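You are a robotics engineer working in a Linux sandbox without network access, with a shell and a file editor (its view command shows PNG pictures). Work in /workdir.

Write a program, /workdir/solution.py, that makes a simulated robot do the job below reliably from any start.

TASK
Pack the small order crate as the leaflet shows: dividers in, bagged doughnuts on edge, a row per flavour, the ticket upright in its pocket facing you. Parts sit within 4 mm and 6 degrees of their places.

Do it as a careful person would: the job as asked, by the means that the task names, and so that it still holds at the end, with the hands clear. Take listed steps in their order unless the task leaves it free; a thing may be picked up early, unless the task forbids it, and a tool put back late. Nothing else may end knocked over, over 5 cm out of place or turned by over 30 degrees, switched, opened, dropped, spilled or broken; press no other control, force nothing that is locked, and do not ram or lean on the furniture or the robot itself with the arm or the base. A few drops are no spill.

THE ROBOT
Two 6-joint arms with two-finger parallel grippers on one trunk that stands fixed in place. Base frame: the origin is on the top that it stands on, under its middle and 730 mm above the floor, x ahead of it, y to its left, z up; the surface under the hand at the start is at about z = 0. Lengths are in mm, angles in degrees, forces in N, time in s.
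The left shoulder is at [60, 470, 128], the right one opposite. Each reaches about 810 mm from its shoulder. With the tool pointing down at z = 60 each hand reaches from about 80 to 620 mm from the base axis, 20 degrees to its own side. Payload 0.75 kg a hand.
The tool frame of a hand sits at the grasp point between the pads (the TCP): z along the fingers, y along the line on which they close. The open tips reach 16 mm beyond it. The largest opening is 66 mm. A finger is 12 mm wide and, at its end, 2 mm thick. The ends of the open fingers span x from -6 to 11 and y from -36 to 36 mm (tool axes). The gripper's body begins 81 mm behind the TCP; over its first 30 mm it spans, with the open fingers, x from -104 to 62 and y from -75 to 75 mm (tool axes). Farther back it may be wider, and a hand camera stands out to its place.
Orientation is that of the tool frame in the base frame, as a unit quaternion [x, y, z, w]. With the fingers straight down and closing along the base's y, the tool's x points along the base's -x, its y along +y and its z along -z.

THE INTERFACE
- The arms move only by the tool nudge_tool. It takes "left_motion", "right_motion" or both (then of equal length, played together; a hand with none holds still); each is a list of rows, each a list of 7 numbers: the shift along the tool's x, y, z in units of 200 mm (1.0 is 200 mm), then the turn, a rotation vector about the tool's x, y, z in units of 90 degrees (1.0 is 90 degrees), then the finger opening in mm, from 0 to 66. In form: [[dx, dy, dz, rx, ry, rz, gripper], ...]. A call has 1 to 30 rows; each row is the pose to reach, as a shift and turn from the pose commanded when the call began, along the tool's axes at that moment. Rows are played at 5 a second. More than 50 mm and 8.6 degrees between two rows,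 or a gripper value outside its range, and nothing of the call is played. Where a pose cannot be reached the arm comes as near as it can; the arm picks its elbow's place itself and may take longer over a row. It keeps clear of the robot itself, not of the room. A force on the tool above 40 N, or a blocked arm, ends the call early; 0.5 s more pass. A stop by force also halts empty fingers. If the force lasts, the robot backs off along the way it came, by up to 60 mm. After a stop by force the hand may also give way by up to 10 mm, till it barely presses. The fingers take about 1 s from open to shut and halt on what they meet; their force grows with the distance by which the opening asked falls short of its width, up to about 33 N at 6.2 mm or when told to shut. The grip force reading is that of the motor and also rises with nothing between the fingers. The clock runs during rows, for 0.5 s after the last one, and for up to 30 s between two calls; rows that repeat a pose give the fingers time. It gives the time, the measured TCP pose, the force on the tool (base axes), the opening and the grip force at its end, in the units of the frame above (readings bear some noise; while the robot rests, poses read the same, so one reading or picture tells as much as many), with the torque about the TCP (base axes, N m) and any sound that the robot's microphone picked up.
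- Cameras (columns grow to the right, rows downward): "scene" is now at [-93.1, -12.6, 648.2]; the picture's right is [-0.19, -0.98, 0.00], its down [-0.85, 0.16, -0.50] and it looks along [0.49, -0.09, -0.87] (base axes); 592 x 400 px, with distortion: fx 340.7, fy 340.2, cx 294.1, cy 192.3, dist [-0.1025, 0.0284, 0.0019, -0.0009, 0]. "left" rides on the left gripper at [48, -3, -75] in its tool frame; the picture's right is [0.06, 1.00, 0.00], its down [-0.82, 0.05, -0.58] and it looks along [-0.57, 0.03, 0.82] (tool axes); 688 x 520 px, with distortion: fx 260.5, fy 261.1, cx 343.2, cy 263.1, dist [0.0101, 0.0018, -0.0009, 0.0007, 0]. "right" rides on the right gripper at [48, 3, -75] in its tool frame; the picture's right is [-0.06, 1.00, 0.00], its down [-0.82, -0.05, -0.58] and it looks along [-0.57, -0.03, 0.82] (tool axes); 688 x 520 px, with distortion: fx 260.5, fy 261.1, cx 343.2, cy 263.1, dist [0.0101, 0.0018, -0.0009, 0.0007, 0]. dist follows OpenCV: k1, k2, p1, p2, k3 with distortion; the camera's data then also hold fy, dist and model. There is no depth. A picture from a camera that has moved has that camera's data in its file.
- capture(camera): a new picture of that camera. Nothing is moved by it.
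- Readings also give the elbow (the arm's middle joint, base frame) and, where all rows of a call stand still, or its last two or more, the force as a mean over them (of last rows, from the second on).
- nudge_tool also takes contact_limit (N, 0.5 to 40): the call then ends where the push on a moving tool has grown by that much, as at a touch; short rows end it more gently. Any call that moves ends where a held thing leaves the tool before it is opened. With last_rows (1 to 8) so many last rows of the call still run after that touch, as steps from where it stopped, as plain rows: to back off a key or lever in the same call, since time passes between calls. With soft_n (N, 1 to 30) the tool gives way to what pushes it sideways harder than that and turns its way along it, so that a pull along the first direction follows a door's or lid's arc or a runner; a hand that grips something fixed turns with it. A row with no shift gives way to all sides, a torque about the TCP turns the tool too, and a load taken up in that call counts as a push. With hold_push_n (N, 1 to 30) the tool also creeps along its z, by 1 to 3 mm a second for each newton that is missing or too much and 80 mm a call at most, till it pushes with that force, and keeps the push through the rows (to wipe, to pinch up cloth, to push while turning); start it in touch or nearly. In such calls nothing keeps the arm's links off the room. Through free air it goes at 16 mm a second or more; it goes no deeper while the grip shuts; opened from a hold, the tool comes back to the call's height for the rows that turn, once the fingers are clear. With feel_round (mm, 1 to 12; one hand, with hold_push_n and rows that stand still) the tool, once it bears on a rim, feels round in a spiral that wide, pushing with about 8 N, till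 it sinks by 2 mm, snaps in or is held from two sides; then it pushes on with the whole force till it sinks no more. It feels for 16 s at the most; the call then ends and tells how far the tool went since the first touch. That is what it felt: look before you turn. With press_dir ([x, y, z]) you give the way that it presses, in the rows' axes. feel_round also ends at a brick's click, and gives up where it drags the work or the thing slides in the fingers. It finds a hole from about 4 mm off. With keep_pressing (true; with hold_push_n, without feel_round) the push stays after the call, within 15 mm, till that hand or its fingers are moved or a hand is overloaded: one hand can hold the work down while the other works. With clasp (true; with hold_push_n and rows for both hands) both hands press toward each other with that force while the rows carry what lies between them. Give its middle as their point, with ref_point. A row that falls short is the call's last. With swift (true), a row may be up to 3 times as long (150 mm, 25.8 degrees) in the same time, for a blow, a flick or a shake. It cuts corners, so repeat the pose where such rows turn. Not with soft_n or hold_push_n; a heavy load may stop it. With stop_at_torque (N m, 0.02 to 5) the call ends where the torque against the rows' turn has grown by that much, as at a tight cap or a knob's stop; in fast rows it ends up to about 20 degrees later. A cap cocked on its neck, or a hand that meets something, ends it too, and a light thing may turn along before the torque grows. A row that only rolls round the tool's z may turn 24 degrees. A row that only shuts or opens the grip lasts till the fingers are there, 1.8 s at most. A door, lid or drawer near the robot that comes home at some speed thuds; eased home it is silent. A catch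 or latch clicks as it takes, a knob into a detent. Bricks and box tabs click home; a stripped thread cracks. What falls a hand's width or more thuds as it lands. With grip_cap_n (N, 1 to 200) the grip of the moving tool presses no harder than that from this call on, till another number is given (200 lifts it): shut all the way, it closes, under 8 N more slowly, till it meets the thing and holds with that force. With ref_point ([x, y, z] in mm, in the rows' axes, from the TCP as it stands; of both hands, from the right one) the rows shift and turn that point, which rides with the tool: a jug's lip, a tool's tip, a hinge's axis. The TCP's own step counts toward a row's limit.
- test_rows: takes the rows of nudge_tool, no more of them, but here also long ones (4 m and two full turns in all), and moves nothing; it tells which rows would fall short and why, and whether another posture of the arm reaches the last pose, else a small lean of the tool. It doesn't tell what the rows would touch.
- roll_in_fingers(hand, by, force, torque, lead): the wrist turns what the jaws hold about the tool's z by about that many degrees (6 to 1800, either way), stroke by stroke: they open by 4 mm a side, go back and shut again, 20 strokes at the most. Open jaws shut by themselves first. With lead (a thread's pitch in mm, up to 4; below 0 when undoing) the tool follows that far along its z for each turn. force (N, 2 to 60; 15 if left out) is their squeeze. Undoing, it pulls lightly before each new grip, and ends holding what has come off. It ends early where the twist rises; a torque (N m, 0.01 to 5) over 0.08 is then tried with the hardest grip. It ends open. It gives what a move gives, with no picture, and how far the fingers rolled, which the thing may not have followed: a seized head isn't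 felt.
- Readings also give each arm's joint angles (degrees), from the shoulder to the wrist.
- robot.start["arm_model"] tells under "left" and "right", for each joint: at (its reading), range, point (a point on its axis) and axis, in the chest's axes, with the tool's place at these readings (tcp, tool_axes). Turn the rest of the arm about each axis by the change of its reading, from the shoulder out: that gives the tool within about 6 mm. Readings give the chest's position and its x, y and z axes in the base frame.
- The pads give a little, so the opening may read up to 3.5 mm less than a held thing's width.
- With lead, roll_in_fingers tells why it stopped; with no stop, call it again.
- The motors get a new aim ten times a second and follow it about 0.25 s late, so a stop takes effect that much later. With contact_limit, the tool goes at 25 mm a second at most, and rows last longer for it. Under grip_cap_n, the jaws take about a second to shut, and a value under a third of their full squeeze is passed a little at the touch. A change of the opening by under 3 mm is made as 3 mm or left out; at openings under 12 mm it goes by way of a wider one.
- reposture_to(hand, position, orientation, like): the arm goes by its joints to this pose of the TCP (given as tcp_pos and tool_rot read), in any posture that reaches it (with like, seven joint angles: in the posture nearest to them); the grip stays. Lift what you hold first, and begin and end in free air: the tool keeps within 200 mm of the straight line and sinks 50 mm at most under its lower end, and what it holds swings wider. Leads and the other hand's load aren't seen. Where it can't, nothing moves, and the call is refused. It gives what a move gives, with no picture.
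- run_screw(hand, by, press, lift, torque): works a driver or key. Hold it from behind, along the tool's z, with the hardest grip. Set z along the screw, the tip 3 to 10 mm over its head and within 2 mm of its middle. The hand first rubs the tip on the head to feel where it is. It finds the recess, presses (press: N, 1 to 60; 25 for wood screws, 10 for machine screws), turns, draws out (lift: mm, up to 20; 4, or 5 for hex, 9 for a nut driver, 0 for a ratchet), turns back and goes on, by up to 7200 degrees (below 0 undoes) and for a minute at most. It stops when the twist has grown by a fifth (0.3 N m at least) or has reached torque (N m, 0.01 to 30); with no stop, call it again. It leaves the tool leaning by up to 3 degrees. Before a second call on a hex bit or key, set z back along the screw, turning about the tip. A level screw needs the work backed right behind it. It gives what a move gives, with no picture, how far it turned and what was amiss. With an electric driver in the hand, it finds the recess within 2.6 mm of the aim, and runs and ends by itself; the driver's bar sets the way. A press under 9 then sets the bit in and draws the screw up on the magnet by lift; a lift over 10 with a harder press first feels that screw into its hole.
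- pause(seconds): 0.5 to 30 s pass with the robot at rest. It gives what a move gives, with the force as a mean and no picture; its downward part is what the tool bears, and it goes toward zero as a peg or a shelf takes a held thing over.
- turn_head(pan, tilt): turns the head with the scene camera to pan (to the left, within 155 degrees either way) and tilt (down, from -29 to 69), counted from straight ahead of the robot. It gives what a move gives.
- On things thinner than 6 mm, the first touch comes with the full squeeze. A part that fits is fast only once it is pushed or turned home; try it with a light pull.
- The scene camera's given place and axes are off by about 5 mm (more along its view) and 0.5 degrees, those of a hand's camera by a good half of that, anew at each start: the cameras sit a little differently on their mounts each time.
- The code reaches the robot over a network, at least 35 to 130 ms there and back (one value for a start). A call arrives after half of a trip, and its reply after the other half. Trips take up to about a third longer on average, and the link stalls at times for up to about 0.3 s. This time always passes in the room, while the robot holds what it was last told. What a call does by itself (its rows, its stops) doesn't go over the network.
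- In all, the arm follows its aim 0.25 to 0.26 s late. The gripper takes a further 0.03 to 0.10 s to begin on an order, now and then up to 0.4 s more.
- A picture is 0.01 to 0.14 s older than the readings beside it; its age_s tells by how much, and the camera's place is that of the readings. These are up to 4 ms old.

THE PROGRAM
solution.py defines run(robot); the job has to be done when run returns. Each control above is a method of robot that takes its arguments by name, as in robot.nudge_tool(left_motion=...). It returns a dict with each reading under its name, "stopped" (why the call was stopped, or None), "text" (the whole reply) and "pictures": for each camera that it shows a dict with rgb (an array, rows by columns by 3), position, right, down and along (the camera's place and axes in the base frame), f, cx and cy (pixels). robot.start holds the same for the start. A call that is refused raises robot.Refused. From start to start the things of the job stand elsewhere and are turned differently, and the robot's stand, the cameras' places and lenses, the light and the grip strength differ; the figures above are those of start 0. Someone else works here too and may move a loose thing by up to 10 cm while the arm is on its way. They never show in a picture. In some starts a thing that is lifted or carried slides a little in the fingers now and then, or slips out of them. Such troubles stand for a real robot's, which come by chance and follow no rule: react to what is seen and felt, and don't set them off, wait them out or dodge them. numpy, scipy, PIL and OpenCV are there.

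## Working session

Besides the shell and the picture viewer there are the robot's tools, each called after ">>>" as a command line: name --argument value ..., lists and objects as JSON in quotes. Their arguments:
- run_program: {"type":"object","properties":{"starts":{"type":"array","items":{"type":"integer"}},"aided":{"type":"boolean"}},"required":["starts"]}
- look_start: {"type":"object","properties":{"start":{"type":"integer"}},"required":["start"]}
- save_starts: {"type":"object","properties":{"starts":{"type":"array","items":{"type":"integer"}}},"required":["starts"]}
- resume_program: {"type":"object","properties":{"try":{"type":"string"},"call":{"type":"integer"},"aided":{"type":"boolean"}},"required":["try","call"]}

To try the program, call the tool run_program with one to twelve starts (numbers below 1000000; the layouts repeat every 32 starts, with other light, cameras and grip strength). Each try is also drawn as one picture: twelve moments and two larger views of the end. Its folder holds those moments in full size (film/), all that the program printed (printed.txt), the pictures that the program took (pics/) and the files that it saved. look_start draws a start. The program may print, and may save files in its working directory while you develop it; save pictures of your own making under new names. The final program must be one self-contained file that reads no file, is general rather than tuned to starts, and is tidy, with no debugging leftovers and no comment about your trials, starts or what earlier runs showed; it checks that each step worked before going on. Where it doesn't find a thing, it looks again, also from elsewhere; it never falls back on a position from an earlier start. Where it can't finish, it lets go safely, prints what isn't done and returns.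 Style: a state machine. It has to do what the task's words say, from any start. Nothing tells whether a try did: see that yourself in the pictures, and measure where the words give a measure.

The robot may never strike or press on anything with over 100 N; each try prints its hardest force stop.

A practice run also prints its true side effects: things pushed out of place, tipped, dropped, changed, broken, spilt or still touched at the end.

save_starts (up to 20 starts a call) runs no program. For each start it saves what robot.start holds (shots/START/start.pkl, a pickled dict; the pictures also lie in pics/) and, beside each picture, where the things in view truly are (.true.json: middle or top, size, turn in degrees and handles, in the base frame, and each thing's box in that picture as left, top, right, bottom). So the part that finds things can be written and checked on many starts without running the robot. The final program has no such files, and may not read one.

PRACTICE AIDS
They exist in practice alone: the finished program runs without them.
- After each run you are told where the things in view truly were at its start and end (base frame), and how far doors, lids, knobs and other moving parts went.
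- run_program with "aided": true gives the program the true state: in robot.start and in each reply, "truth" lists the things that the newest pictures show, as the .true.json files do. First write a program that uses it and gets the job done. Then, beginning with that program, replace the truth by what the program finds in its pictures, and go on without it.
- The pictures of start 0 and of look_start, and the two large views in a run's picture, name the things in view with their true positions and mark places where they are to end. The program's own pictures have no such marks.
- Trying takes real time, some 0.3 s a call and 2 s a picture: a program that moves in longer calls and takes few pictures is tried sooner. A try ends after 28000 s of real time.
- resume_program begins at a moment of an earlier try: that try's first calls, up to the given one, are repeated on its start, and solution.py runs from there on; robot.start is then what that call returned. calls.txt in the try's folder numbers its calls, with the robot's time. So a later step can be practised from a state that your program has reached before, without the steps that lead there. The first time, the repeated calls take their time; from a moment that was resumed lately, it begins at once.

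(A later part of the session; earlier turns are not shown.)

```bash
cd /workdir && ls && wc -l parts/*.py && cat parts/p6_plan.py
```

```text
__pycache__
_all.py
build.py
cal.pkl
campose.pkl
cfit.py
cfit2.py
cfit3.py
cfit4.py
dev.py
devlib.py
dn.pkl
e1.py
e2.py
e3.py
ex.pkl
fr.py
geo.py
kin.py
lay.py
mont.py
parts
parts_v1
parts_v2
parts_v3
parts_v4
parts_v5
parts_v6
parts_v7
parts_v8
pics
plotlay.py
poses0.pkl
poses1.pkl
poses2.pkl
rep.py
runs
shots
solution.py
start0
sub.py
t_51.py
t_acc.py
t_arm.py
t_blk.py
t_cal.py
t_cal2.py
t_cal3.py
t_calls.py
t_chg.py
t_crate.py
t_div.py
t_dn0.py
t_dn1.py
t_dn2.py
t_dn3.py
t_dn4.py
t_dn5.py
t_dv0.py
t_dvm.py
t_dvs.py
t_ekf.py
t_ex.py
t_fing.py
t_fr.py
t_glob.py
t_gr.py
t_h.py
t_h2.py
t_hc.py
t_hc2.py
t_hd.py
t_held.py
t_heldstat.py
t_insp.py
t_lane.py
t_lean.py
t_log.py
t_lost.py
t_mov.py
t_mov2.py
t_n.py
t_near.py
t_o.py
t_pics.py
t_plan.py
t_plan2.py
t_plan3.py
t_probe.py
t_reg.py
t_rep.py
t_right.py
t_room.py
t_sc.py
t_sc.sh
t_sc2.py
t_scene.py
t_scene2.py
t_sco.py
t_seat.py
t_self.py
t_shown.py
t_slide.py
t_slips.py
t_sw.py
t_tilt.py
t_tilt2.py
t_tilt3.py
t_tk.py
t_tk2.py
t_tk3.py
t_tk4.py
t_top.py
t_tq.py
t_tr.py
t_tr2.py
t_turn.py
t_wall.py
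t_wall2.py
t_wall3.py
t_wide.py
t_wide2.py
t_worlds.py
t_z.py
topv.py
tri.py
world.pkl
worlds
x_arm.py
x_card.py
x_cards.py
x_crate.py
x_dev.py
x_drop.py
x_drop1.py
x_flat.py
x_flat_pinch.py
x_foot.py
x_head.py
x_knock.py
x_lane.py
x_probe.py
x_scoop.py
x_self.py
x_ticket.py
x_top.py
x_wall.py
zoom.py
   102 parts/p1_geometry.py
   109 parts/p2_kinematics.py
   249 parts/p3_vision.py
   163 parts/p4_shapes.py
   220 parts/p5_search.py
   504 parts/p6_plan.py
   191 parts/p7_arm.py
   745 parts/p8_job.py
  2283 total
# ---------------------------------------------------------------------------- the room

TALLEST, LOW = 280, 10


def cells_of(points):
    return np.clip(np.round((points[..., :2] - GRID[0, 0, :2]) / CELL).astype(int), 0, np.array(GRID.shape[:2]) - 1)


def footprint(body, pose):
    return filled(GRID.shape[:2], cells_of(apply(pose, body))[:, ::-1])


def column(x, y, radius, height):
    """A body and its pose."""
    ring = radius * np.array([(np.cos(angle), np.sin(angle), 0) for angle in np.arange(0, 360, 30) * RAD])
    return np.r_[ring, ring + Z * height], shift(x, y)


ROBOT_FEET = [column(0, 0, 58, 15), column(0, 0, 30, 700),
              *(column(x, y, *size) for x, y, _ in SHOULDERS.values() for size in ((115, 25), (80, 175)))]


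def clutter_of(views, bodies):
    """How high anything but these bodies can stand on each cell, going by its outline in the views.

    Only cells that were seen bare get 0. Wide things are taken to lean back, as leaflets do, and
    walls to stand just beyond the table, except behind the robot.
    """
    heights = np.full(GRID.shape[:2], TALLEST)
    for view in views:
        known = view["table"] > 0.5
        if view.camera == "scene":
            known |= grown(grown(view["robot"], -9), 9) > 0
            for corners in (apply(inv(view.pose) @ pose, body) for body, pose in bodies + ROBOT_FEET):
                if corners[:, 2].min() > 30:
                    known |= grown(filled(known.shape, view.pixels(corners)), 5) > 0
        view.maps["known"] = grown(known, -2).astype(np.float32)
        for height in range(0, TALLEST, LOW):
            unsure = heights > height
            clear = view.sample("known" if height else "table", view.project(GRID[unsure] + Z * height)) > 0.5
            heights[unsure] = np.where(clear, height, heights[unsure])
    rows, columns = np.nonzero(grown(grown(heights == 0, -3), 3))
    table, room = np.zeros((2, *heights.shape), bool)
    table[rows.min() + 3:rows.max() - 2, columns.min() + 3:columns.max() - 2] = True
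    room[:rows.max() + 5, max(columns.min() - 4, 0):columns.max() + 5] = True
    taken = grown(grown((heights > LOW) & table, -1), 1) > 0
    rank = np.arange(len(heights))[:, None]
    depth = (rank - np.maximum.accumulate(rank * ~taken, 0)) * CELL
    limit = np.where(grown(grown(taken, -10), 14), 30 + 1.5 * depth, 130) * taken
    bridged = cv2.morphologyEx(np.minimum(heights, np.maximum(limit, LOW)).astype(np.float32), cv2.MORPH_CLOSE, np.ones((1, 55)))
    return np.where(room, bridged * grown(grown(heights > 0, -1), 1), 1000)


class Room:
    """Tells how far balls, given as rows of x, y, z and radius, are from everything that stands about."""

    def __init__(self, clutter, bodies):
        heights = clutter.copy()
        for body, pose in bodies + ROBOT_FEET:
            heights = np.maximum(heights, footprint(body, pose) * apply(pose, body)[:, 2].max())
        self.heights = np.ceil(heights / LOW) * LOW
        self.levels = np.unique(self.heights)
        self.distances = np.stack([signed_distance(self.heights >= level) for level in self.levels], -1)
        bare = GRID[self.heights == 0][:, :2]
        self.table = bare.min(0), bare.max(0)

    def inland(self, points):
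        """How far points are from the table's edge."""
        return np.minimum(points[..., :2] - self.table[0], self.table[1] - points[..., :2]).min(-1)

    def clearance(self, balls):
        aside, above = self.distances[tuple(cells_of(balls).T)], balls[:, 2:3] - self.levels
        return (off_edge(aside, above).min(1) - balls[:, 3]).min()


def off_edge(aside, above):
    """The distance from a block, given how far a point is beside it and above it."""
    return np.where((aside > 0) & (above > 0), np.hypot(aside, above), np.maximum(aside, above))


def signed_distance(mask):
    outside, inside = (cv2.distanceTransform(part.astype(np.uint8), cv2.DIST_L2, 5) for part in (~mask, mask))
    return np.clip(np.where(mask, 0.5 - inside, outside - 0.5), -400, 400) * CELL


def finger_balls(opening):
    return np.array([(PINCH[0], side * (opening / 2 + radius), z, radius) for side in (-1, 1) for z, radius in ((13, 2), (0, 4.5), (-15, 8), (-30, 11))])


GRIPPER_BALLS = np.array([*((x, y, -98, 19) for x in (-13, 16) for y in (-56, -20, 20, 56)),
                          (-85, 0, -102, 22), (-50, 0, -115, 22), (45, 0, -92, 18),
                          *((0, side * y, z, radius) for side in (-1, 1) for y, z, radius in ((48, -68, 16), (40, -42, 11))),
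                          (0, 0, -145, 36), (0, 0, -200, 38)], float)
UPPER_ARM_BALLS = np.array([(0, 0, 150, 32), (0, -38, 300, 38), (0, 38, 300, 38)], float)


def balls_at(pose, balls):
    return np.c_[apply(pose, balls[:, :3]), balls[:, 3]]


def balls_of(side, joints, load):
    """The arm as balls; `load` holds more of them, in the tool's axes."""
    shoulder, elbow, wrist, tool = links(side, joints)
    forearm = np.c_[np.linspace(elbow[:3, 3], wrist[:3, 3], 6)[:-1], np.full(5, 32)]
    return np.r_[balls_at(shoulder, UPPER_ARM_BALLS), forearm, balls_at(tool, np.r_[GRIPPER_BALLS, load])]


def off_foot(side, balls):
    """How far balls are from the space round an arm's foot into which the robot lets no part of the gripper."""
    return (off_edge(norm(balls[:, :2] - SHOULDERS[side][:2], axis=1) - 115, balls[:, 2] - 80) - balls[:, 3]).min()


# ---------------------------------------------------------------------------- the job's parts and their places

PINCH = np.array([5.0, 0, 13])      # where the pads press, in the tool's axes
TIPS = np.array([7.6, 0, 16.5])     # between the ends of the fingers
FACE = turn(0, -90) @ shift(z=DOUGHNUT[-1, 1])
SCOOP_ROLL = 20
SAME, HALF_TURN = np.eye(4), turn(2, 180)
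CARRYING_HEIGHT = 103.0             # of a carried part's foot
DROOP = {"crate": 30, "divider": 40}    # how far the long parts may swing down in the fingers
SLACK = 3.0                         # how far a packed part may seem to be from its place
POCKET_FAR = -90                    # the crate's yaw when its pocket is on the far side
OPENINGS = {"scoop": 66, "drag": 20}
NO_LOAD = np.zeros((0, 4))

# A hold is a pose of the tool in a part's axes; a `square` one is exact enough for packing. `state` is the state that
# takes it, `held` the tool's pose once it has, and `rest` the way in which the part then stands when it is put down.
Hold = namedtuple("Hold", "tool square cost state held rest")
Kind = namedtuple("Kind", "name body pieces loose_look packed_look held_shape holds turns width opening force")


class Place:
    """Where a part belongs, in the crate's axes, the height at which it enters, and how far aside it shows best."""

    def __init__(self, name, kind, pose, mouth, aside=SAME):
        self.name, self.kind, self.pose, self.mouth, self.aside = name, kind, pose, mouth, aside


def holds_at(pinch, leans, tilts=(0,), turns=(SAME, HALF_TURN), spins=(SAME,)):
    holds = []
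    for side, spin, tilt, lean in product(turns, spins, tilts, leans):
        tool = side @ shift(*pinch) @ spin @ turn(0, tilt) @ turn(1, -lean) @ DOWN @ frame(-PINCH)
        holds.append(Hold(tool, tilt == 0, (lean / 35) ** 2 * (1 if lean > 0 else 2) + (tilt / 15) ** 2, "grasp", tool, SAME))
    return holds


def fallen_holds():
    """Holds on a doughnut that lies anyhow; each quarter turn that it still lacks when put down adds to the cost.

    The fingers cannot span one that lies flat or nearly so. It is scooped, best across its narrow
    edges: one fingertip starts over its far half, the other low in front of it.
    """
    holds = []
    for angle in (0, 90, -90, 180):
        ways = holds_at((0, 0, 14), range(-45, 46, 15), (0, -12, 12))
        for tipped, side, spin in product((0, 15, 30), (SAME, HALF_TURN), (SAME, HALF_TURN)):
            tips = side @ FACE @ shift(0, 14 - tipped / 8, 7) @ turn(0, SCOOP_ROLL + tipped) @ shift(y=-33) @ DOWN @ spin
            ways.append(Hold(tips @ frame(-TIPS), False, 3 + 6 * (abs(angle) == 90), "scoop", side @ DOWN @ spin @ shift(x=-TIPS[0]), SAME))
        rest = turn(1, angle)
        holds += [Hold(rest.T @ way.tool, False, way.cost + abs(angle) / 15, way.state, rest.T @ way.held, rest) for way in ways]
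    return holds


def drag_holds():
    """The fingertips over a face of a doughnut, or over an edge, from which it is likely to topple."""
    sides = [(side @ FACE, 3) for side in (SAME, HALF_TURN)] + [(turn(1, angle) @ shift(z=DOUGHNUT[-1, 2]), 18) for angle in (0, 90, -90, 180)]
    holds = []
    for (side, cost), spin, lean in product(sides, range(0, 360, 45), (0, 20, 35, 48)):
        tool = side @ shift(z=7) @ turn(2, spin) @ turn(1, -lean) @ DOWN @ frame(-TIPS)
        holds.append(Hold(tool, False, cost + lean / 25, "drag", tool, SAME))
    return holds


def far_side(hold):
    """Which way along the tool's y a scoop goes."""
    return -np.sign(hold.tool[1, 1] * hold.tool[1, 2])


def stroke_of(part, hold):
    """The way that a scoop goes; a doughnut that is already tipped needs less of it."""
    tipped = np.arcsin(abs(hold.tool[1, 1])) / RAD - SCOOP_ROLL
    return (32 - tipped / 2) * far_side(hold) * unit((part.pose @ hold.tool)[:3, 1] * (1, 1, 0))


def scooped(hold, width):
    """The tool's pose in a scooped doughnut, which is the more askew the wider the fingers stay."""
    askew = np.interp(width, (41, 55, 58, 64), (0, 35, 35, 47)) * far_side(hold)
    return hold.held @ turn(0, askew) @ shift(z=12 * (abs(askew) < 8))


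DOUGHNUT_HOLDS = holds_at((0, 0, 18), (0, 10, 20, 30, -12, -24), (0, -10, 10, -20, 20))
FALLEN_HOLDS, DRAG_HOLDS = fallen_holds(), drag_holds()
CRATE_HOLDS = [*holds_at((0, -95, 45), (0, 15, -15), turns=(SAME,), spins=(SAME, HALF_TURN)),
               *(hold._replace(cost=hold.cost + 3) for hold in holds_at((123.5, 0, 45), (0, 15, -15), spins=(turn(2, 90), turn(2, -90))))]
KINDS = {kind.name: kind for kind in (
    Kind("crate", box(125, 100, 0, 73), CRATE_PIECES, None, None, None, CRATE_HOLDS, (SAME,), 3, 22, 200),
    Kind("divider", DIVIDER, [DIVIDER], LOOKS["divider"], LOOKS["divider"], held_card_shape(DIVIDER, "blue"),
         holds_at((-47, 0, 24), (0, 10, 20, 30)), (SAME, HALF_TURN), 4, 22, 200),
    Kind("ticket", TICKET, [TICKET], LOOKS["ticket in block"], LOOKS["ticket"], held_card_shape(TICKET, "paper"),
         holds_at((-8, 0, 19), range(0, 60, 5)), (SAME,), 2, 22, 200),
    *(Kind(name, DOUGHNUT, DOUGHNUT_PIECES, LOOKS[name], LOOKS[name], LOOKS[name].shape,
           DOUGHNUT_HOLDS, (SAME, HALF_TURN), 41, 56, 4) for name in FLAVOURS))}

# The leaflet's steps in order, each with its places in the crate's axes.
STEPS = [[Place(f"the {name} divider", KINDS["divider"], standing(x, 0, 41.3, 90), 69, shift(x=x / 2))
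          for name, x in (("left", -SLOT_X), ("right", SLOT_X))],
         *([Place(f"the {name} {flavour} doughnut", KINDS[flavour], standing(x, y, 39.3, 0), 79)
            for name, y in (("near", -57), ("middle", 0), ("far", 57))] for flavour, x in zip(FLAVOURS, (-83, 0, 83))),
         [Place("the ticket", KINDS["ticket"], standing(0, 99, 79, 0), 73, shift(y=16))]]
PLACES = [place for step in STEPS for place in step]


class Part:
    """A thing that is yet to be put in its place."""

    def __init__(self, kind, pose):
        self.kind, self.pose = kind, pose

    @property
    def fallen(self):
        return self.kind.name in FLAVOURS and self.pose[2, 2] < 0.999

    @property
    def foot(self):
        """The height of a doughnut's lowest point."""
        return apply(self.pose, 1.07 * BUN)[:, 2].min()


def places_of(kind):
    return [place for place in PLACES if place.kind is kind]


def load_of(kind, tool):
    """A part as balls in the tool's axes, where `tool` is the tool's pose in the part's."""
    low, high = kind.body.min(0), kind.body.max(0)
    radius = (high[2] - low[2]) / 2
    spans = [np.linspace(-half, half, int(half / radius) + 1 + (half > 0)) for half in np.maximum(high[:2] - 0.9 * radius, 0)]
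    centres = apply(inv(tool), list(product(*spans, [low[2] + radius])))
    return np.c_[centres, np.full(len(centres), radius)]


def misfit(sights, kind, guess):
    """The pose of a packed part in its seat, from several sights of the seat; a card may have jammed aslant."""
    doubt, seeds = on_table(8, 12), [guess @ turn(2, angle) for angle in (0, -6, 6)]
    if kind.name == "ticket":
        doubt, seeds = spread(8, 4, 6, 2, 20, 4), seeds + [turn(1, angle) @ shift(z=min(abs(angle) / 2, 12)) for angle in range(-64, 65, 4)]
    if kind.name == "divider":
        doubt, seeds = spread(8, 3, 10, 1, 10, 2), seeds + [shift(z=height) @ aslant(kind, angle) for angle in range(-27, 28, 3) for height in (0, 20)]
    return max((track(sights, kind.packed_look.shape, seed, SAME, inv(doubt), (7, 5, 3, 2, 2)) for seed in seeds), key=lambda f: f.score).pose


def off_seat(kind, miss):
    """Whether a part that misses its place by so much must be seated anew; a card is in its slots or well beside them."""
    if kind.name in FLAVOURS:
        return norm(miss[:2]) > SLACK or abs(miss[5]) > 4.2
    return abs(miss[1]) + abs(miss[5]) * RAD * kind.body[-1, 0] > 6 or miss[2] > SLACK or abs(miss[4]) > 5


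def aslant(kind, angle):
    """A part tipped along its length, with the middle of its foot over the same spot and its lower end as high as before."""
    half_length, _, half_height = kind.body[-1]
    return shift(z=half_length * np.sin(abs(angle) * RAD) - half_height) @ turn(1, angle) @ shift(z=half_height)


def rise_of(kind, pose):
    """How far a part must go up to be carried over the others."""
    return max(CARRYING_HEIGHT - pose[2, 3] - kind.body[:, 2].min() + DROOP.get(kind.name, 0), 45)


# ---------------------------------------------------------------------------- planning

# `goal` is where the part is put; without a `place`, that is a stop on the table.
Plan = namedtuple("Plan", "cost side part hold goal place")
NO_PLAN = Plan(np.inf, None, None, None, None, None)
RELAY_COST, HOPELESS = 3.0, 40.0
HOME = np.array([0.0, -20, 95, 0, 75, 0])


def cheapest(plans):
    return min(plans, key=lambda plan: plan.cost, default=NO_PLAN)


class Planner:
    """Weighs the ways to move a part by how near they come to things and to the joints' ends.

    `failures` lists the arm, the tool's pose and the added cost for each taking up or putting down that has failed.
    """

    def __init__(self, calibration, room, failures):
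        self.calibration, self.room, self.failures = calibration, room, failures

    def strain(self, side, joints, load=NO_LOAD):
        slack = np.minimum(joints - JOINT_LOW, JOINT_HIGH - joints)
        if slack.min() < 0:
            return np.inf
        clearance = self.room.clearance(balls_of(side, joints + self.calibration.part(side, Calibration.ZEROS), load))
        return 2 * (ramp(slack, 14, 0) ** 2).sum() + (max(15 - clearance, 0) / 7) ** 2

    def strain_at(self, side, tool, load=NO_LOAD):
        return self.strain(side, self.calibration.joints(side, tool), load)

    def above(self, side, tool, rise, load=NO_LOAD):
        """The cost and the pose of the tool that much higher, tipped along the arm if that is easier."""
        high, best = shift(z=rise) @ tool, (np.inf, None)
        across = unit(np.cross(high[:3, 3] - SHOULDERS[side], Z))
        for tip in (0, 10, -10, 20, -20, 30):
            if best[0] > (tip / 20) ** 2:
                tipped = high @ moved(np.r_[0, 0, 0, tip * across @ high[:3, :3]])
                best = min(best, ((tip / 20) ** 2 + self.strain_at(side, tipped, load), tipped), key=lambda pair: pair[0])
        return best

    def on_table(self, side, kind, pose, grip):
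        """The cost of taking a part up, or putting it down, outside the crate."""
        tool = pose @ grip
        cost = 0
        for height in (0, 50):
            cost = max(cost, self.strain_at(side, shift(z=height) @ tool))
            if cost > HOPELESS:
                return np.inf
        return cost + self.distrust(side, tool) + self.above(side, tool, rise_of(kind, pose), load_of(kind, grip))[0]

    def in_crate(self, side, kind, pose, hold):
        tool = pose @ hold.tool
        cost = self.strain_at(side, shift(z=rise_of(kind, pose)) @ tool, load_of(kind, hold.tool))
        return cost if cost > HOPELESS else cost + self.strain_at(side, tool)

    def squeeze(self, tool, opening, floor):
        """The cost of what stands so far above a floor that it is in the fingers' way, or between them."""
        fingers = balls_at(tool, finger_balls(opening))
        span = np.linspace(fingers[0], fingers[len(fingers) // 2], 20) * (1, 1, 1, 0)
        fingers[:, 2], span[:, 2] = np.maximum(fingers[:, 2], floor + 16), np.maximum(span[:, 2], floor + 45)
        return (max(3 - self.room.clearance(fingers), 0) / 2) ** 2 + 25 * (self.room.clearance(span) < 0)

    def distrust(self, side, tool):
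        return sum(cost for other, failed, cost in self.failures if other == side and (abs(tool - failed) < (0.14, 0.14, 0.14, 15)).all())

    def taking(self, side, part, hold):
        """A plan with no goal yet.

        A scoop needs room ahead, and close to the arm's foot it does not press well. A drag may upset what lies below.
        """
        tool = part.pose @ hold.tool
        cost = hold.cost
        if part.fallen or hold.state == "drag":
            steepness = tilt_of(-tool[:3, 2])
            cost += 15 * (hold.state == "drag" and part.foot > 50)
            cost += (steepness / 40) ** 2 + self.squeeze(tool, OPENINGS.get(hold.state, 46), part.foot) if steepness < 55 else np.inf
        if hold.state == "scoop" and cost < HOPELESS:
            roll, stroke = np.arcsin(far_side(hold) * tool[2, 1]) / RAD, stroke_of(part, hold)
            ahead = part.pose[:3, 3] + 38 * unit(stroke) + 25 * Z
            cost += ((roll - SCOOP_ROLL) / 9) ** 2 + 3 * ramp(self.room.clearance(np.r_[ahead, 28][None]), 0, -25)
            cost += 8 * ramp(gap(part.pose, frame(SHOULDERS[side])), 230, 160) + 20 * ramp(self.room.inland(ahead), 45, 0)
            cost += self.on_table(side, part.kind, frame(stroke) @ part.pose, hold.tool) / 2 if cost < HOPELESS else 0
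        if gap(tool, frame(SHOULDERS[side])) < 220 and cost < HOPELESS:
            read = tool_at(side, self.calibration.joints(side, tool))
            gripper = np.r_[GRIPPER_BALLS, finger_balls(OPENINGS.get(hold.state, part.kind.opening))]
            cost += HOPELESS * ramp(off_foot(side, balls_at(read, gripper)), 1, -12) ** 2
        return Plan(cost + self.on_table(side, part.kind, part.pose, hold.tool) if cost < HOPELESS else np.inf, side, part, hold, None, None)

    def takings(self, part, holds):
        plans = (self.taking(side, part, hold) for side, hold in product(SIDES, holds))
        return [plan for plan in plans if plan.cost < HOPELESS]

    def square_takings(self, part):
        return self.takings(part, [hold for hold in part.kind.holds if hold.square])

    def packing(self, takings, place, crate):
        """The best of these takings carried on into a place."""
        goals = [crate @ place.pose @ side for side in place.kind.turns]
        return cheapest(plan._replace(cost=plan.cost + self.in_crate(plan.side, place.kind, goal, plan.hold), goal=goal, place=place)
                        for plan in takings for goal in goals)

    def setting_down(self, plan, pose):
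        return cheapest(plan._replace(cost=plan.cost + self.on_table(plan.side, plan.part.kind, goal, plan.hold.held), goal=goal)
                        for goal in (pose @ side @ plan.hold.rest for side in plan.part.kind.turns))

    def onward(self, side, stop, place, crate):
        """The best next move of an arm with a doughnut at a stop."""
        if stop.fallen:
            return cheapest(self.taking(side, stop, hold) for hold in FALLEN_HOLDS if hold.state == "grasp")
        return self.packing([way for way in self.square_takings(stop) if way.side == side], place, crate)

    def relay(self, takings, place, crate):
        """The best of these takings carried on to where an arm can take the part to its place."""
        firsts = [plan for side in SIDES for plan in sorted((plan for plan in takings if plan.side == side), key=lambda plan: plan.cost)[:2]]
        space = signed_distance(self.room.heights > 0)[::6, ::6].ravel()
        spots, plans = GRID[::6, ::6].reshape(-1, 3), []
        for first, second in product(firsts, SIDES):
            stretch = sum(((norm((spots - SHOULDERS[side])[:, :2], axis=1) - 380) / 150) ** 4 for side in (first.side, second))
            carried = norm(spots - first.part.pose[:3, 3], axis=1) / (1000 if first.hold.state == "grasp" else 200)
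            risk = ramp(space, 90, 50) + 2 * ramp(self.room.inland(spots), 200, 50) + carried
            rank = np.where(space > 50, stretch + 3 * risk, np.inf)
            for k, yaw in product(np.argsort(rank)[:4], (0, 45, 90, 135)):
                plan = self.setting_down(first, standing(*spots[k, :2], 36, yaw)) if rank[k] < np.inf else NO_PLAN
                if plan.cost + risk[k] < cheapest(plans).cost:
                    plans.append(plan._replace(cost=plan.cost + risk[k] + self.onward(second, Part(place.kind, plan.goal), place, crate).cost))
        return cheapest(plans)

    def clearing(self, part, crate):
        """The best way to put a standing doughnut somewhere else."""
        return self.relay(self.takings(part, DOUGHNUT_HOLDS), places_of(part.kind)[0], crate)

    def next_move(self, parts, places, crate):
        """The easiest move of the best pairing of parts and places."""
        takings = [self.square_takings(part) for part in parts]
        plans = [[self.packing(ways, place, crate) for place in places] for ways in takings]
        costs = np.array([[min(plan.cost, HOPELESS, 2 * RELAY_COST + cheapest(ways).cost) for plan in row]
                          for ways, row in zip(takings, plans)])
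        i, j = min(zip(*linear_sum_assignment(costs)), key=lambda pair: plans[pair[0]][pair[1]].cost)
        if plans[i][j].cost > RELAY_COST and places[j].kind.name in FLAVOURS:
            relay = self.relay(self.takings(parts[i], DOUGHNUT_HOLDS), places[j], crate)
            if relay.cost + RELAY_COST < plans[i][j].cost:
                return relay
        return plans[i][j]

    def dragging(self, part, lifts):
        """The best way to slide a doughnut to where it can be taken, or else into easier reach, if that beats these takings."""
        on_top = [hold for hold in DRAG_HOLDS if part.pose[2, :3] @ apply(hold.tool, TIPS) > 22]
        first, bound = cheapest(self.takings(part, on_top)), cheapest(lifts).cost
        space = signed_distance(self.room.heights > part.foot + LOW + 2)
        rim = apply(part.pose, list(product(np.linspace(-33, 33, 5), (-16, 16), np.linspace(-33, 33, 5))))
        least = np.clip(space[tuple(cells_of(rim).T)].min() - 2, 0, 4)
        holds = [hold for hold in (FALLEN_HOLDS if part.fallen else DOUGHNUT_HOLDS) if (part.pose @ hold.tool)[2, 2] < -0.9]
        plans = []
        for angle in range(0, 360 * (first.cost < min(bound, HOPELESS)), 30):
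            for length in range(20, 150, 20):
                step = turn(2, angle) @ shift(x=length) @ turn(2, -angle)
                goal = step @ part.pose
                off_table = self.room.inland(goal[:3, 3]) < min(60, self.room.inland(part.pose[:3, 3]))
                if off_table or space[tuple(cells_of(apply(step, rim)).T)].min() < least:
                    break
                stretch = abs(gap(goal, frame(SHOULDERS[first.side])) - 380)
                onward = min(cheapest(self.takings(Part(part.kind, goal), holds)).cost, 18 + stretch / 25)
                cost = first.cost + length / 60 + self.on_table(first.side, part.kind, goal, first.hold.tool) + onward
                plans.append(first._replace(cost=cost, goal=goal))
        return cheapest(plan for plan in plans if plan.cost < bound)

    def righting(self, part, crate):
        """The best next move toward standing a fallen doughnut up."""
        lifts = self.takings(part, FALLEN_HOLDS)
        drag = self.dragging(part, lifts)
        return drag if drag.side else self.relay(lifts, places_of(part.kind)[0], crate)

    def freeing(self, part):
        """The best way to get a standing doughnut out of a corner."""
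        return self.dragging(part, self.takings(part, DOUGHNUT_HOLDS))

    def turning(self, crate, parts):
        """The best way to put the crate, with its pocket on the far side, on a bare spot to which the cards can be carried."""
        hidden = footprint(crate.kind.body, crate.pose) | footprint(crate.kind.body, shift(x=35) @ crate.pose)
        bare = self.room.heights <= LOW * grown(hidden, 3)
        spots = {}
        for yaw in (POCKET_FAR, POCKET_FAR - 7, POCKET_FAR + 7):
            outline_cells = footprint(crate.kind.body, standing(*GRID[30, 30], yaw))[:61, :61].astype(np.uint8)
            space = cv2.erode(signed_distance(~bare), outline_cells)[::2, ::2]
            rank = 7 * ramp(space, 25, 0) ** 2 + (norm(GRID[::2, ::2] - (250, -40, 0), axis=-1) / 150) ** 2 + abs(yaw - POCKET_FAR) / 10
            spots.update({(*spot, yaw): cost for spot, cost in zip(GRID[::2, ::2][rank < 7], rank[rank < 7])})
        takings, plans = self.square_takings(crate), {}
        cards = {place: [way for part in parts if part.kind is place.kind for way in self.square_takings(part)] for place in STEPS[0] + STEPS[-1]}
        for spot in sorted(spots, key=spots.get):
            if len(plans) < 25 and all(norm(np.subtract(spot, other)) > 25 for other in plans):
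                plan = cheapest(self.setting_down(way, standing(*spot)) for way in takings)
                onward = sum(min(self.packing(ways, place, standing(*spot)).cost, 25) for place, ways in cards.items() if ways)
                plans[spot] = plan._replace(cost=plan.cost + onward + spots[spot])
        return cheapest(plans.values())

    def strains(self, side, postures, load=NO_LOAD):
        """The strains on the way through these postures."""
        stages = [np.linspace(a, b, int(abs(b - a).max() / 5) + 2)[1:] for a, b in zip(postures, postures[1:])]
        return np.array([self.strain(side, joints, load) for joints in np.concatenate(stages)])

    def cut_off(self, side, joints):
        """Whether the arm would meet something on its way to a posture."""
        strains = self.strains(side, [HOME, *self.route(side, HOME, joints)])
        return strains.max() > strains[-1] + 5

    def easiest(self, side, choices):
        """Of pairs of a cost and a pose of the tool, the posture that is cheapest and has a clear way to it."""
        best = (np.inf, HOME)
        for cost, tool in sorted(choices, key=lambda pair: pair[0]):
            joints = self.calibration.joints(side, tool)
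            if cost < best[0] and cost + self.strain(side, joints) < best[0]:
                best = min(best, (cost + self.strains(side, [HOME, joints]).max(), joints), key=lambda pair: pair[0])
        return best[1]

    def route(self, side, start, end, load=NO_LOAD):
        """The postures through which to go from one to another."""
        def detours(joints):
            lifted = self.calibration.joints(side, shift(z=60) @ self.calibration.tool(side, joints))
            tucked = [np.array([joints[0], *middle, joints[5]]) for middle in ((-10, 90, 0, 100), (12, 68, 0, 100))]
            return [[], [lifted], [tucked[0]], [tucked[1]], [lifted, tucked[0]], [np.r_[0, joints[1:]]], [HOME]]

        def cost(postures):
            return (0.02 + self.strains(side, [start, *postures], load)[:-1]).sum()

        best = (cost([end]), [end])
        for first, last in product(detours(start), detours(end)):
            if best[0] > 1 + 0.004 * abs(end - start).max():
                best = min(best, (cost(first + last[::-1] + [end]), first + last[::-1] + [end]), key=lambda pair: pair[0])
        return best[1]
```

```bash
cd /workdir && cat t_dvm.py && cat parts/p3_vision.py
```

```text
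from t_n import *
import re,time
rows=[]
for d in sorted(sum((glob.glob(f'runs/{a}*') for a in sys.argv[1:]),[])):
    if not os.path.exists(d+'/log.pkl'): continue
    R=Run(d[5:]);txt=open(d+'/notes.txt').read()
    for n in sorted(set(int(x) for x in re.findall(r'\[(\d+)\] misfit',txt))):
        caps=[c for c in R.files if c<=n][-2:]
        cr=[l for l in R.notes(n,'crate')]
        # the crate notes of both views carry the number of the last call
        views=[];groups=[]
        for l in cr:
            if groups and norm(groups[-1][-1][3][:3,3]-l[3][:3,3])<8: groups[-1].append(l)
            else: groups.append([l])
        if len(groups)!=2: continue
        views=[R.view(c) for c in caps];T=R.truth(n);C=[true_pose(t) for t in T if 'order crate' in t['name']]
        for place in STEPS[0]:
            if f'[{n}] check {place.name}' not in txt: continue
            t0=time.time();m=change_of(misfit([(v,g[-1][5][0]@place.pose) for v,g in zip(views,groups)],place.kind,SAME))
            D=[t for t in T if t['name']=='crate divider'];t=min(D,key=lambda t:gap(true_pose(t),C[0]@place.pose)) if D and C else dict(centre=[0,0,0],tilt=-1)
            rows.append(m)
            if off_seat(place.kind,m) or t['tilt']>2 or abs(m[2])>2.5 or abs(m[4])>2: print(d[5:],n,place.name,m.round(1),off_seat(place.kind,m),t['centre'][2],t['tilt'])
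print(len(rows),np.median(rows,0),np.percentile(np.abs(rows),90,0),time.time()-t0)
# ---------------------------------------------------------------------------- pictures

TABLE_TINT = np.array([-0.205, -0.095])   # log(red / green), log(blue / green) against grey
TABLE_GREEN = 105.0


class Balance:
    """One camera's colour cast and brightness, learnt from the table and the grey things."""
    BIN, REACH = 0.0125, 0.8

    def __init__(self):
        self.counts = self.greens = 0

    def correct(self, rgb):
        pixels = cv2.blur(rgb.astype(np.float32), (4, 4))[::4, ::4].reshape(-1, 3)
        pixels = pixels[(pixels.max(1) > 45) & (pixels.max(1) < 245)]
        tint = np.log((pixels[:, [0, 2]] + 8) / (pixels[:, 1:2] + 8))
        bins = dict(bins=round(2 * self.REACH / self.BIN), range=[(-self.REACH, self.REACH)] * 2)
        self.counts = self.counts + np.histogram2d(*tint.T, **bins)[0]
        self.greens = self.greens + np.histogram2d(*tint.T, weights=pixels[:, 1], **bins)[0]
        counts = cv2.GaussianBlur(self.counts, (0, 0), 1.5) + 1e-6
        offset = np.round(TABLE_TINT / self.BIN).astype(int)
        both = np.sqrt(counts) * np.sqrt(np.roll(counts, -offset, (0, 1)))
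        peak = np.array(np.unravel_index(both.argmax(), both.shape))
        table = tuple(peak + offset)
        green = cv2.GaussianBlur(self.greens, (0, 0), 1.5)[table] / counts[table]
        red, blue = np.exp(-((peak + 0.5) * self.BIN - self.REACH))
        gains = np.array([red, 1, blue]) * TABLE_GREEN / np.clip(green, 50, 160)
        return (rgb * gains).astype(np.float32)


class View:
    """A picture with its camera, and maps that tell how much each pixel looks like a material."""

    def __init__(self, camera, picture, balance):
        self.camera = camera
        axes = np.array([picture["right"], picture["down"], picture["along"]], float).T
        self.stated = frame(picture["position"], Rotation.from_matrix(axes).as_matrix())
        self.pose, self.doubt = self.stated, spread(0, 0, 0, 0, 0, 0)
        self.focal = np.array([picture["f"], picture.get("fy", picture["f"])], float)
        self.centre = np.array([picture["cx"], picture["cy"]], float)
        self.dist = np.array(picture.get("dist", [0] * 5), float)
        self.rgb = cv2.GaussianBlur(balance.correct(picture["rgb"]), (0, 0), 0.7)
        self.size = np.array(self.rgb.shape[1::-1])
        self.maps = {}

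    def pixels(self, points):
        """Where points, given in the camera's axes, show in the picture."""
        depth = np.maximum(points[..., 2], 1)
        x, y = points[..., 0] / depth, points[..., 1] / depth
        k1, k2, p1, p2, k3 = self.dist
        r = np.minimum(x * x + y * y, 4)
        radial = 1 + r * (k1 + r * (k2 + r * k3))
        return np.stack([x * radial + 2 * p1 * x * y + p2 * (r + 2 * x * x),
                         y * radial + p1 * (r + 2 * y * y) + 2 * p2 * x * y], -1) * self.focal + self.centre

    def project(self, points):
        return self.pixels(apply(inv(self.pose), points))

    def ground(self, pixels, height):
        """The points at that height which show at these pixels."""
        matrix = np.array([[self.focal[0], 0, self.centre[0]], [0, self.focal[1], self.centre[1]], [0, 0, 1]])
        flat = cv2.undistortPoints(np.asarray(pixels, float).reshape(-1, 1, 2), matrix, self.dist)[:, 0]
        rays = np.c_[flat, np.ones(len(flat))] @ self.pose[:3, :3].T
        return self.pose[:3, 3] + rays * ((height - self.pose[2, 3]) / np.minimum(rays[:, 2:], -1e-3))

    def sample(self, name, pixels, outside=0.0):
        flat = np.asarray(pixels, np.float32).reshape(-1, 2)
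        flat = np.r_[flat, np.zeros((-len(flat) % 256 + 256, 2), np.float32)].reshape(-1, 256, 2)
        values = cv2.remap(self[name], flat, None, cv2.INTER_LINEAR, borderValue=outside)
        return values.ravel()[:np.size(pixels) // 2].reshape(np.shape(pixels)[:-1])

    @cached_property
    def tints(self):
        red, green, blue = np.moveaxis(np.log(self.rgb + 8), 2, 0)
        return red - green, blue - green, self.rgb.max(2)

    def __getitem__(self, name):
        if name not in self.maps:
            self.maps[name] = np.asarray(MAPS[name](self, *self.tints), np.float32)
        return self.maps[name]


def grown(mask, pixels):
    disc = cv2.getStructuringElement(cv2.MORPH_ELLIPSE, (2 * abs(pixels) + 1,) * 2)
    return (cv2.dilate if pixels > 0 else cv2.erode)(np.asarray(mask, np.uint8), disc)


# Each map is made from the view, log(red / green), log(blue / green) and the brightest channel.
MAPS = {
    "light": lambda v, r, b, top: np.log(v.rgb.mean(2) + 15) * 4,
    "bright": lambda v, r, b, top: top / 60,
    "nothing": lambda v, r, b, top: 0 * top,
    "table": lambda v, r, b, top: ramp(r, -0.05, -0.16) * ramp(b, 0.12, 0.0) * ramp(top, 25, 40),
    "not table": lambda v, r, b, top: 1 - v["table"],
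    "blue": lambda v, r, b, top: ramp(b - r, 0.3, 0.8) * ramp(r, 0, -0.15),
    "warm": lambda v, r, b, top: ramp(r - b, 0.1, 0.7) * ramp(top, 25, 40),
    "bun": lambda v, r, b, top: ramp(b, -0.15, -0.45) * ramp(r, -0.05, 0.05) * ramp(r, 0.42, 0.28) * ramp(top, 45, 70),
    "strawberry": lambda v, r, b, top: ramp(r, 0.5, 1.0) * ramp(b, 0.45, 0.25),
    "chocolate": lambda v, r, b, top: (ramp(r + b / 2, 0.03, 0.22) * ramp(r, 0.8, 0.6) * ramp(b, 0.2, 0.05)
                                       * ramp(top, 135, 105) * ramp(top, 18, 30)),
    "pineapple": lambda v, r, b, top: ramp(b, -0.75, -1.5) * ramp(r, 0.45, 0.3),
    "blueberry": lambda v, r, b, top: ramp(b, 0.2, 0.55) * ramp(r, 0, 0.25),
    "dough": lambda v, r, b, top: v["bun"] * (1 - v["pineapple"]),
    "wood": lambda v, r, b, top: ramp(r, 0.1, 0.28) * ramp(r, 0.8, 0.65) * ramp(b, -0.1, -0.28) * ramp(b, -1.0, -0.8),
    "paper": lambda v, r, b, top: np.log(v.rgb.min(2) + 15) * 3,
    "coloured": lambda v, r, b, top: ramp(np.hypot(r, b), 0.3, 0.5),
    "robot": lambda v, r, b, top: grown(grown((top < 48) & (np.hypot(r, b) < 0.25), -3), 6),
    "hand": lambda v, r, b, top: v["robot"],
    "not crate": lambda v, r, b, top: np.maximum(v["hand"], grown(v["coloured"] > 0.5, 2)),
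}

# ---------------------------------------------------------------------------- fitting shapes to pictures

# Points on edges of a shape, the edges' directions, the directions in which `feature` is higher
# (zero: either way) and the map that tells where they may be hidden.
Edges = namedtuple("Edges", "points along inward feature cover")
Fit = namedtuple("Fit", "pose doubt score share")


def lines(segments, feature, cover="robot", spacing=5.0):
    """Edges from (start, end, inward) triples."""
    start, end, inward = np.moveaxis(np.asarray(segments, float).reshape(-1, 3, 3), 1, 0)
    counts = np.maximum(1, np.round(norm(end - start, axis=1) / spacing)).astype(int)
    which = np.repeat(np.arange(len(counts)), counts)
    share = (np.arange(len(which)) - (np.cumsum(counts) - counts)[which] + 0.5) / counts[which]
    return Edges(start[which] + share[:, None] * (end - start)[which], unit(end - start)[which], inward[which], feature, cover)


def outline(corners, eye, feature, spacing=5.0, cover="robot"):
    """The silhouette of the convex body with these corners."""
    middle = corners.mean(0)
    ahead = unit(middle - eye)
    right = unit(np.cross(ahead, [0.3, 0.9, 0.1]))
    sight = (corners - eye) @ np.array([right, np.cross(ahead, right), ahead]).T
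    hull = cv2.convexHull((1000 * sight[:, :2] / np.maximum(sight[:, 2:], 1)).astype(np.float32), returnPoints=False)
    start = corners[hull[:, 0]]
    end = np.roll(start, 1, 0)
    shortening = np.maximum(norm(np.cross(unit(end - start), unit(start + end - 2 * eye)), axis=1), 0.01)
    return lines(np.stack([start, end, unit(middle - (start + end) / 2)], 1), feature, cover, spacing / shortening)


def only(edges, keep):
    return Edges(*(part[keep] for part in edges[:3]), *edges[3:])


def placed(shape, pose):
    """A shape in the axes in which its pose is given."""
    axes = pose[:3, :3].T
    return lambda eye: [Edges(apply(pose, edges.points), edges.along @ axes, edges.inward @ axes, *edges[3:])
                        for edges in shape(apply(inv(pose), eye))]


def find_edges(view, edges, pose, reach):
    """Seeks each edge within `reach` pixels across its expected place.

    Gives, for the points in sight, the offsets found, the edges' strengths (0 to 1), how the
    expected places depend on the pose, and those points' edges.
    """
    points = apply(pose, edges.points)
    at = view.pixels(points)
    seen = (points[:, 2] > 15) & (view.sample(edges.cover, at, 1) < 0.5) & (abs(at - view.size / 2) < view.size / 2 - 4).all(1)
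    edges, points, at = only(edges, seen), points[seen], at[seen]
    across = unit(view.pixels(points + edges.along @ pose[:3, :3].T) - at)[:, ::-1] * [-1, 1]
    side = np.sign(((view.pixels(points + edges.inward @ pose[:3, :3].T) - at) * across).sum(1))[:, None]
    steps = np.arange(-reach - 1, reach + 1.1, 0.5)
    comb = at[:, None] + steps[:, None] * across[:, None]
    profile, hidden = view.sample(edges.feature, comb), view.sample(edges.cover, comb, 1) > 0
    slope = profile[:, 4:] - profile[:, :-4]
    slope = np.where(side == 0, abs(slope), slope * side) * ~(hidden[:, 4:] | hidden[:, :-4])
    steps = steps[2:-2]
    best = (np.minimum(slope, 0.7) + 0.1 * slope - 0.25 * abs(steps) / reach).argmax(1).clip(1, len(steps) - 2)
    before, peak, after = (slope[np.arange(len(best)), best + k] for k in (-1, 0, 1))
    offset = steps[best] + 0.5 * np.clip(0.5 * (before - after) / np.minimum(before - 2 * peak + after, -1e-6), -1, 1)
    gain = across * view.focal / points[:, 2:]
    pull = np.c_[gain, -(gain * points[:, :2]).sum(1) / points[:, 2]] @ pose[:3, :3]
    return offset, ramp(peak, 0.1, 0.4), np.c_[pull, np.cross(edges.points, pull) * RAD], edges


def tailored(view, shape, pose):
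    """The edges of a shape that show clearly at this pose (in the camera's axes), moved to where they show."""
    clear = []
    for edges in shape(inv(pose)[:3, 3]):
        offset, strength, slopes, edges = find_edges(view, edges, pose, 8)
        way = slopes[:, :3] / norm(slopes[:, :3], axis=1, keepdims=True) ** 2
        clear.append(only(edges._replace(points=edges.points + offset[:, None] * way), strength > 0.6))
    return lambda eye: clear


def track(sights, shape, pose, guess, weight, reaches):
    """Pulls a pose onto the edges, held to `guess` with `weight`.

    A sight is a view with the matrix that takes the pose into its camera's axes.
    """
    for reach in reaches:
        found = [find_edges(view, edges, seen @ pose, reach)[:3] for view, seen in sights for edges in shape(inv(seen @ pose)[:3, 3])]
        offset, strength, slopes = (np.concatenate(part) for part in zip(*found))
        drift, step = between(guess, pose), np.zeros(6)
        for _ in range(4):
            miss = offset - slopes @ step
            trust = strength / (1 + (miss / (0.3 * reach)) ** 2) ** 2 / (1 + 0.6 * reach) ** 2
            known = slopes.T @ (slopes * trust[:, None]) + weight
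            step = np.linalg.solve(known, slopes.T @ (trust * offset) - weight @ drift)
        pose = pose @ moved(step)
    match = strength * np.exp(-(miss / (0.5 * reach)) ** 2)
    score = (match - 0.25).sum() - 0.5 * (drift + step) @ weight @ (drift + step)
    return Fit(pose, inv(known), score, match.sum() / max(len(match), 10))


def fit(view, shape, guess, doubt, rough=None, rounds=2):
    """The best pose, in the camera's axes, of a shape that is expected at `guess` with `doubt`.

    A shape is a function from the eye's place, in the shape's axes, to a list of Edges.
    Rounds of random starts are drawn in turn from the doubt and from near the best pose so far;
    then that pose is slid along its length, which only its ends tell.
    """
    sights, weight, random = [(view, np.eye(4))], inv(doubt), np.random.default_rng(0)
    slopes = np.concatenate([find_edges(view, edges, guess, 2)[2] for edges in shape(inv(guess)[:3, 3])])
    blur = np.sqrt(((slopes @ doubt) * slopes).sum() / max(len(slopes), 1))
    reaches = [reach for reach in (24, 14, 8, 5, 3) if reach <= max(2 * blur, 5)]
    fine = (7, 5, 3, 2, 2) if blur > 3 else (3, 2, 2)
    best = track(sights, shape, guess, guess, weight, (*reaches[:-2], *fine))

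    def best_of(poses):
        return max([best] + [track(sights, shape, pose, guess, weight, fine) for pose in poses], key=lambda f: f.score)

    for k in range(rounds):
        centre, scale = (best.pose, 0.3) if k % 3 else (guess, 1)
        starts = [track(sights, rough or shape, centre @ moved(change), guess, weight, reaches)
                  for change in random.multivariate_normal(np.zeros(6), doubt * scale, 10)]
        best = best_of(start.pose for start in sorted(starts, key=lambda start: -start.score)[:3])
    span = 2.5 * np.sqrt(doubt[0, 0])
    slides = np.linspace(-span, span, max(10, int(span / 2)) * (rounds > 0))
    return best_of(best.pose @ shift(x=slide) for slide in slides)


def locate(view, shape, guess, doubt, rough=None, rounds=2):
    """Like `fit`, but with both poses in the base frame and the camera's own doubt added."""
    guess = inv(view.pose) @ guess
    lever = carry(inv(guess))
    found = fit(view, shape, guess, doubt + lever @ view.doubt @ lever.T, rough, rounds)
    return found._replace(pose=view.pose @ found.pose)


def on_table(sigma, sigma_yaw, sigma_height=0.5, along=1):
    """The doubt, in level axes, about a thing whose tilt is known; it is `along` times as great along its length."""
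    return spread(along * sigma, sigma, sigma_height, 0.3, 0.3, sigma_yaw)
```

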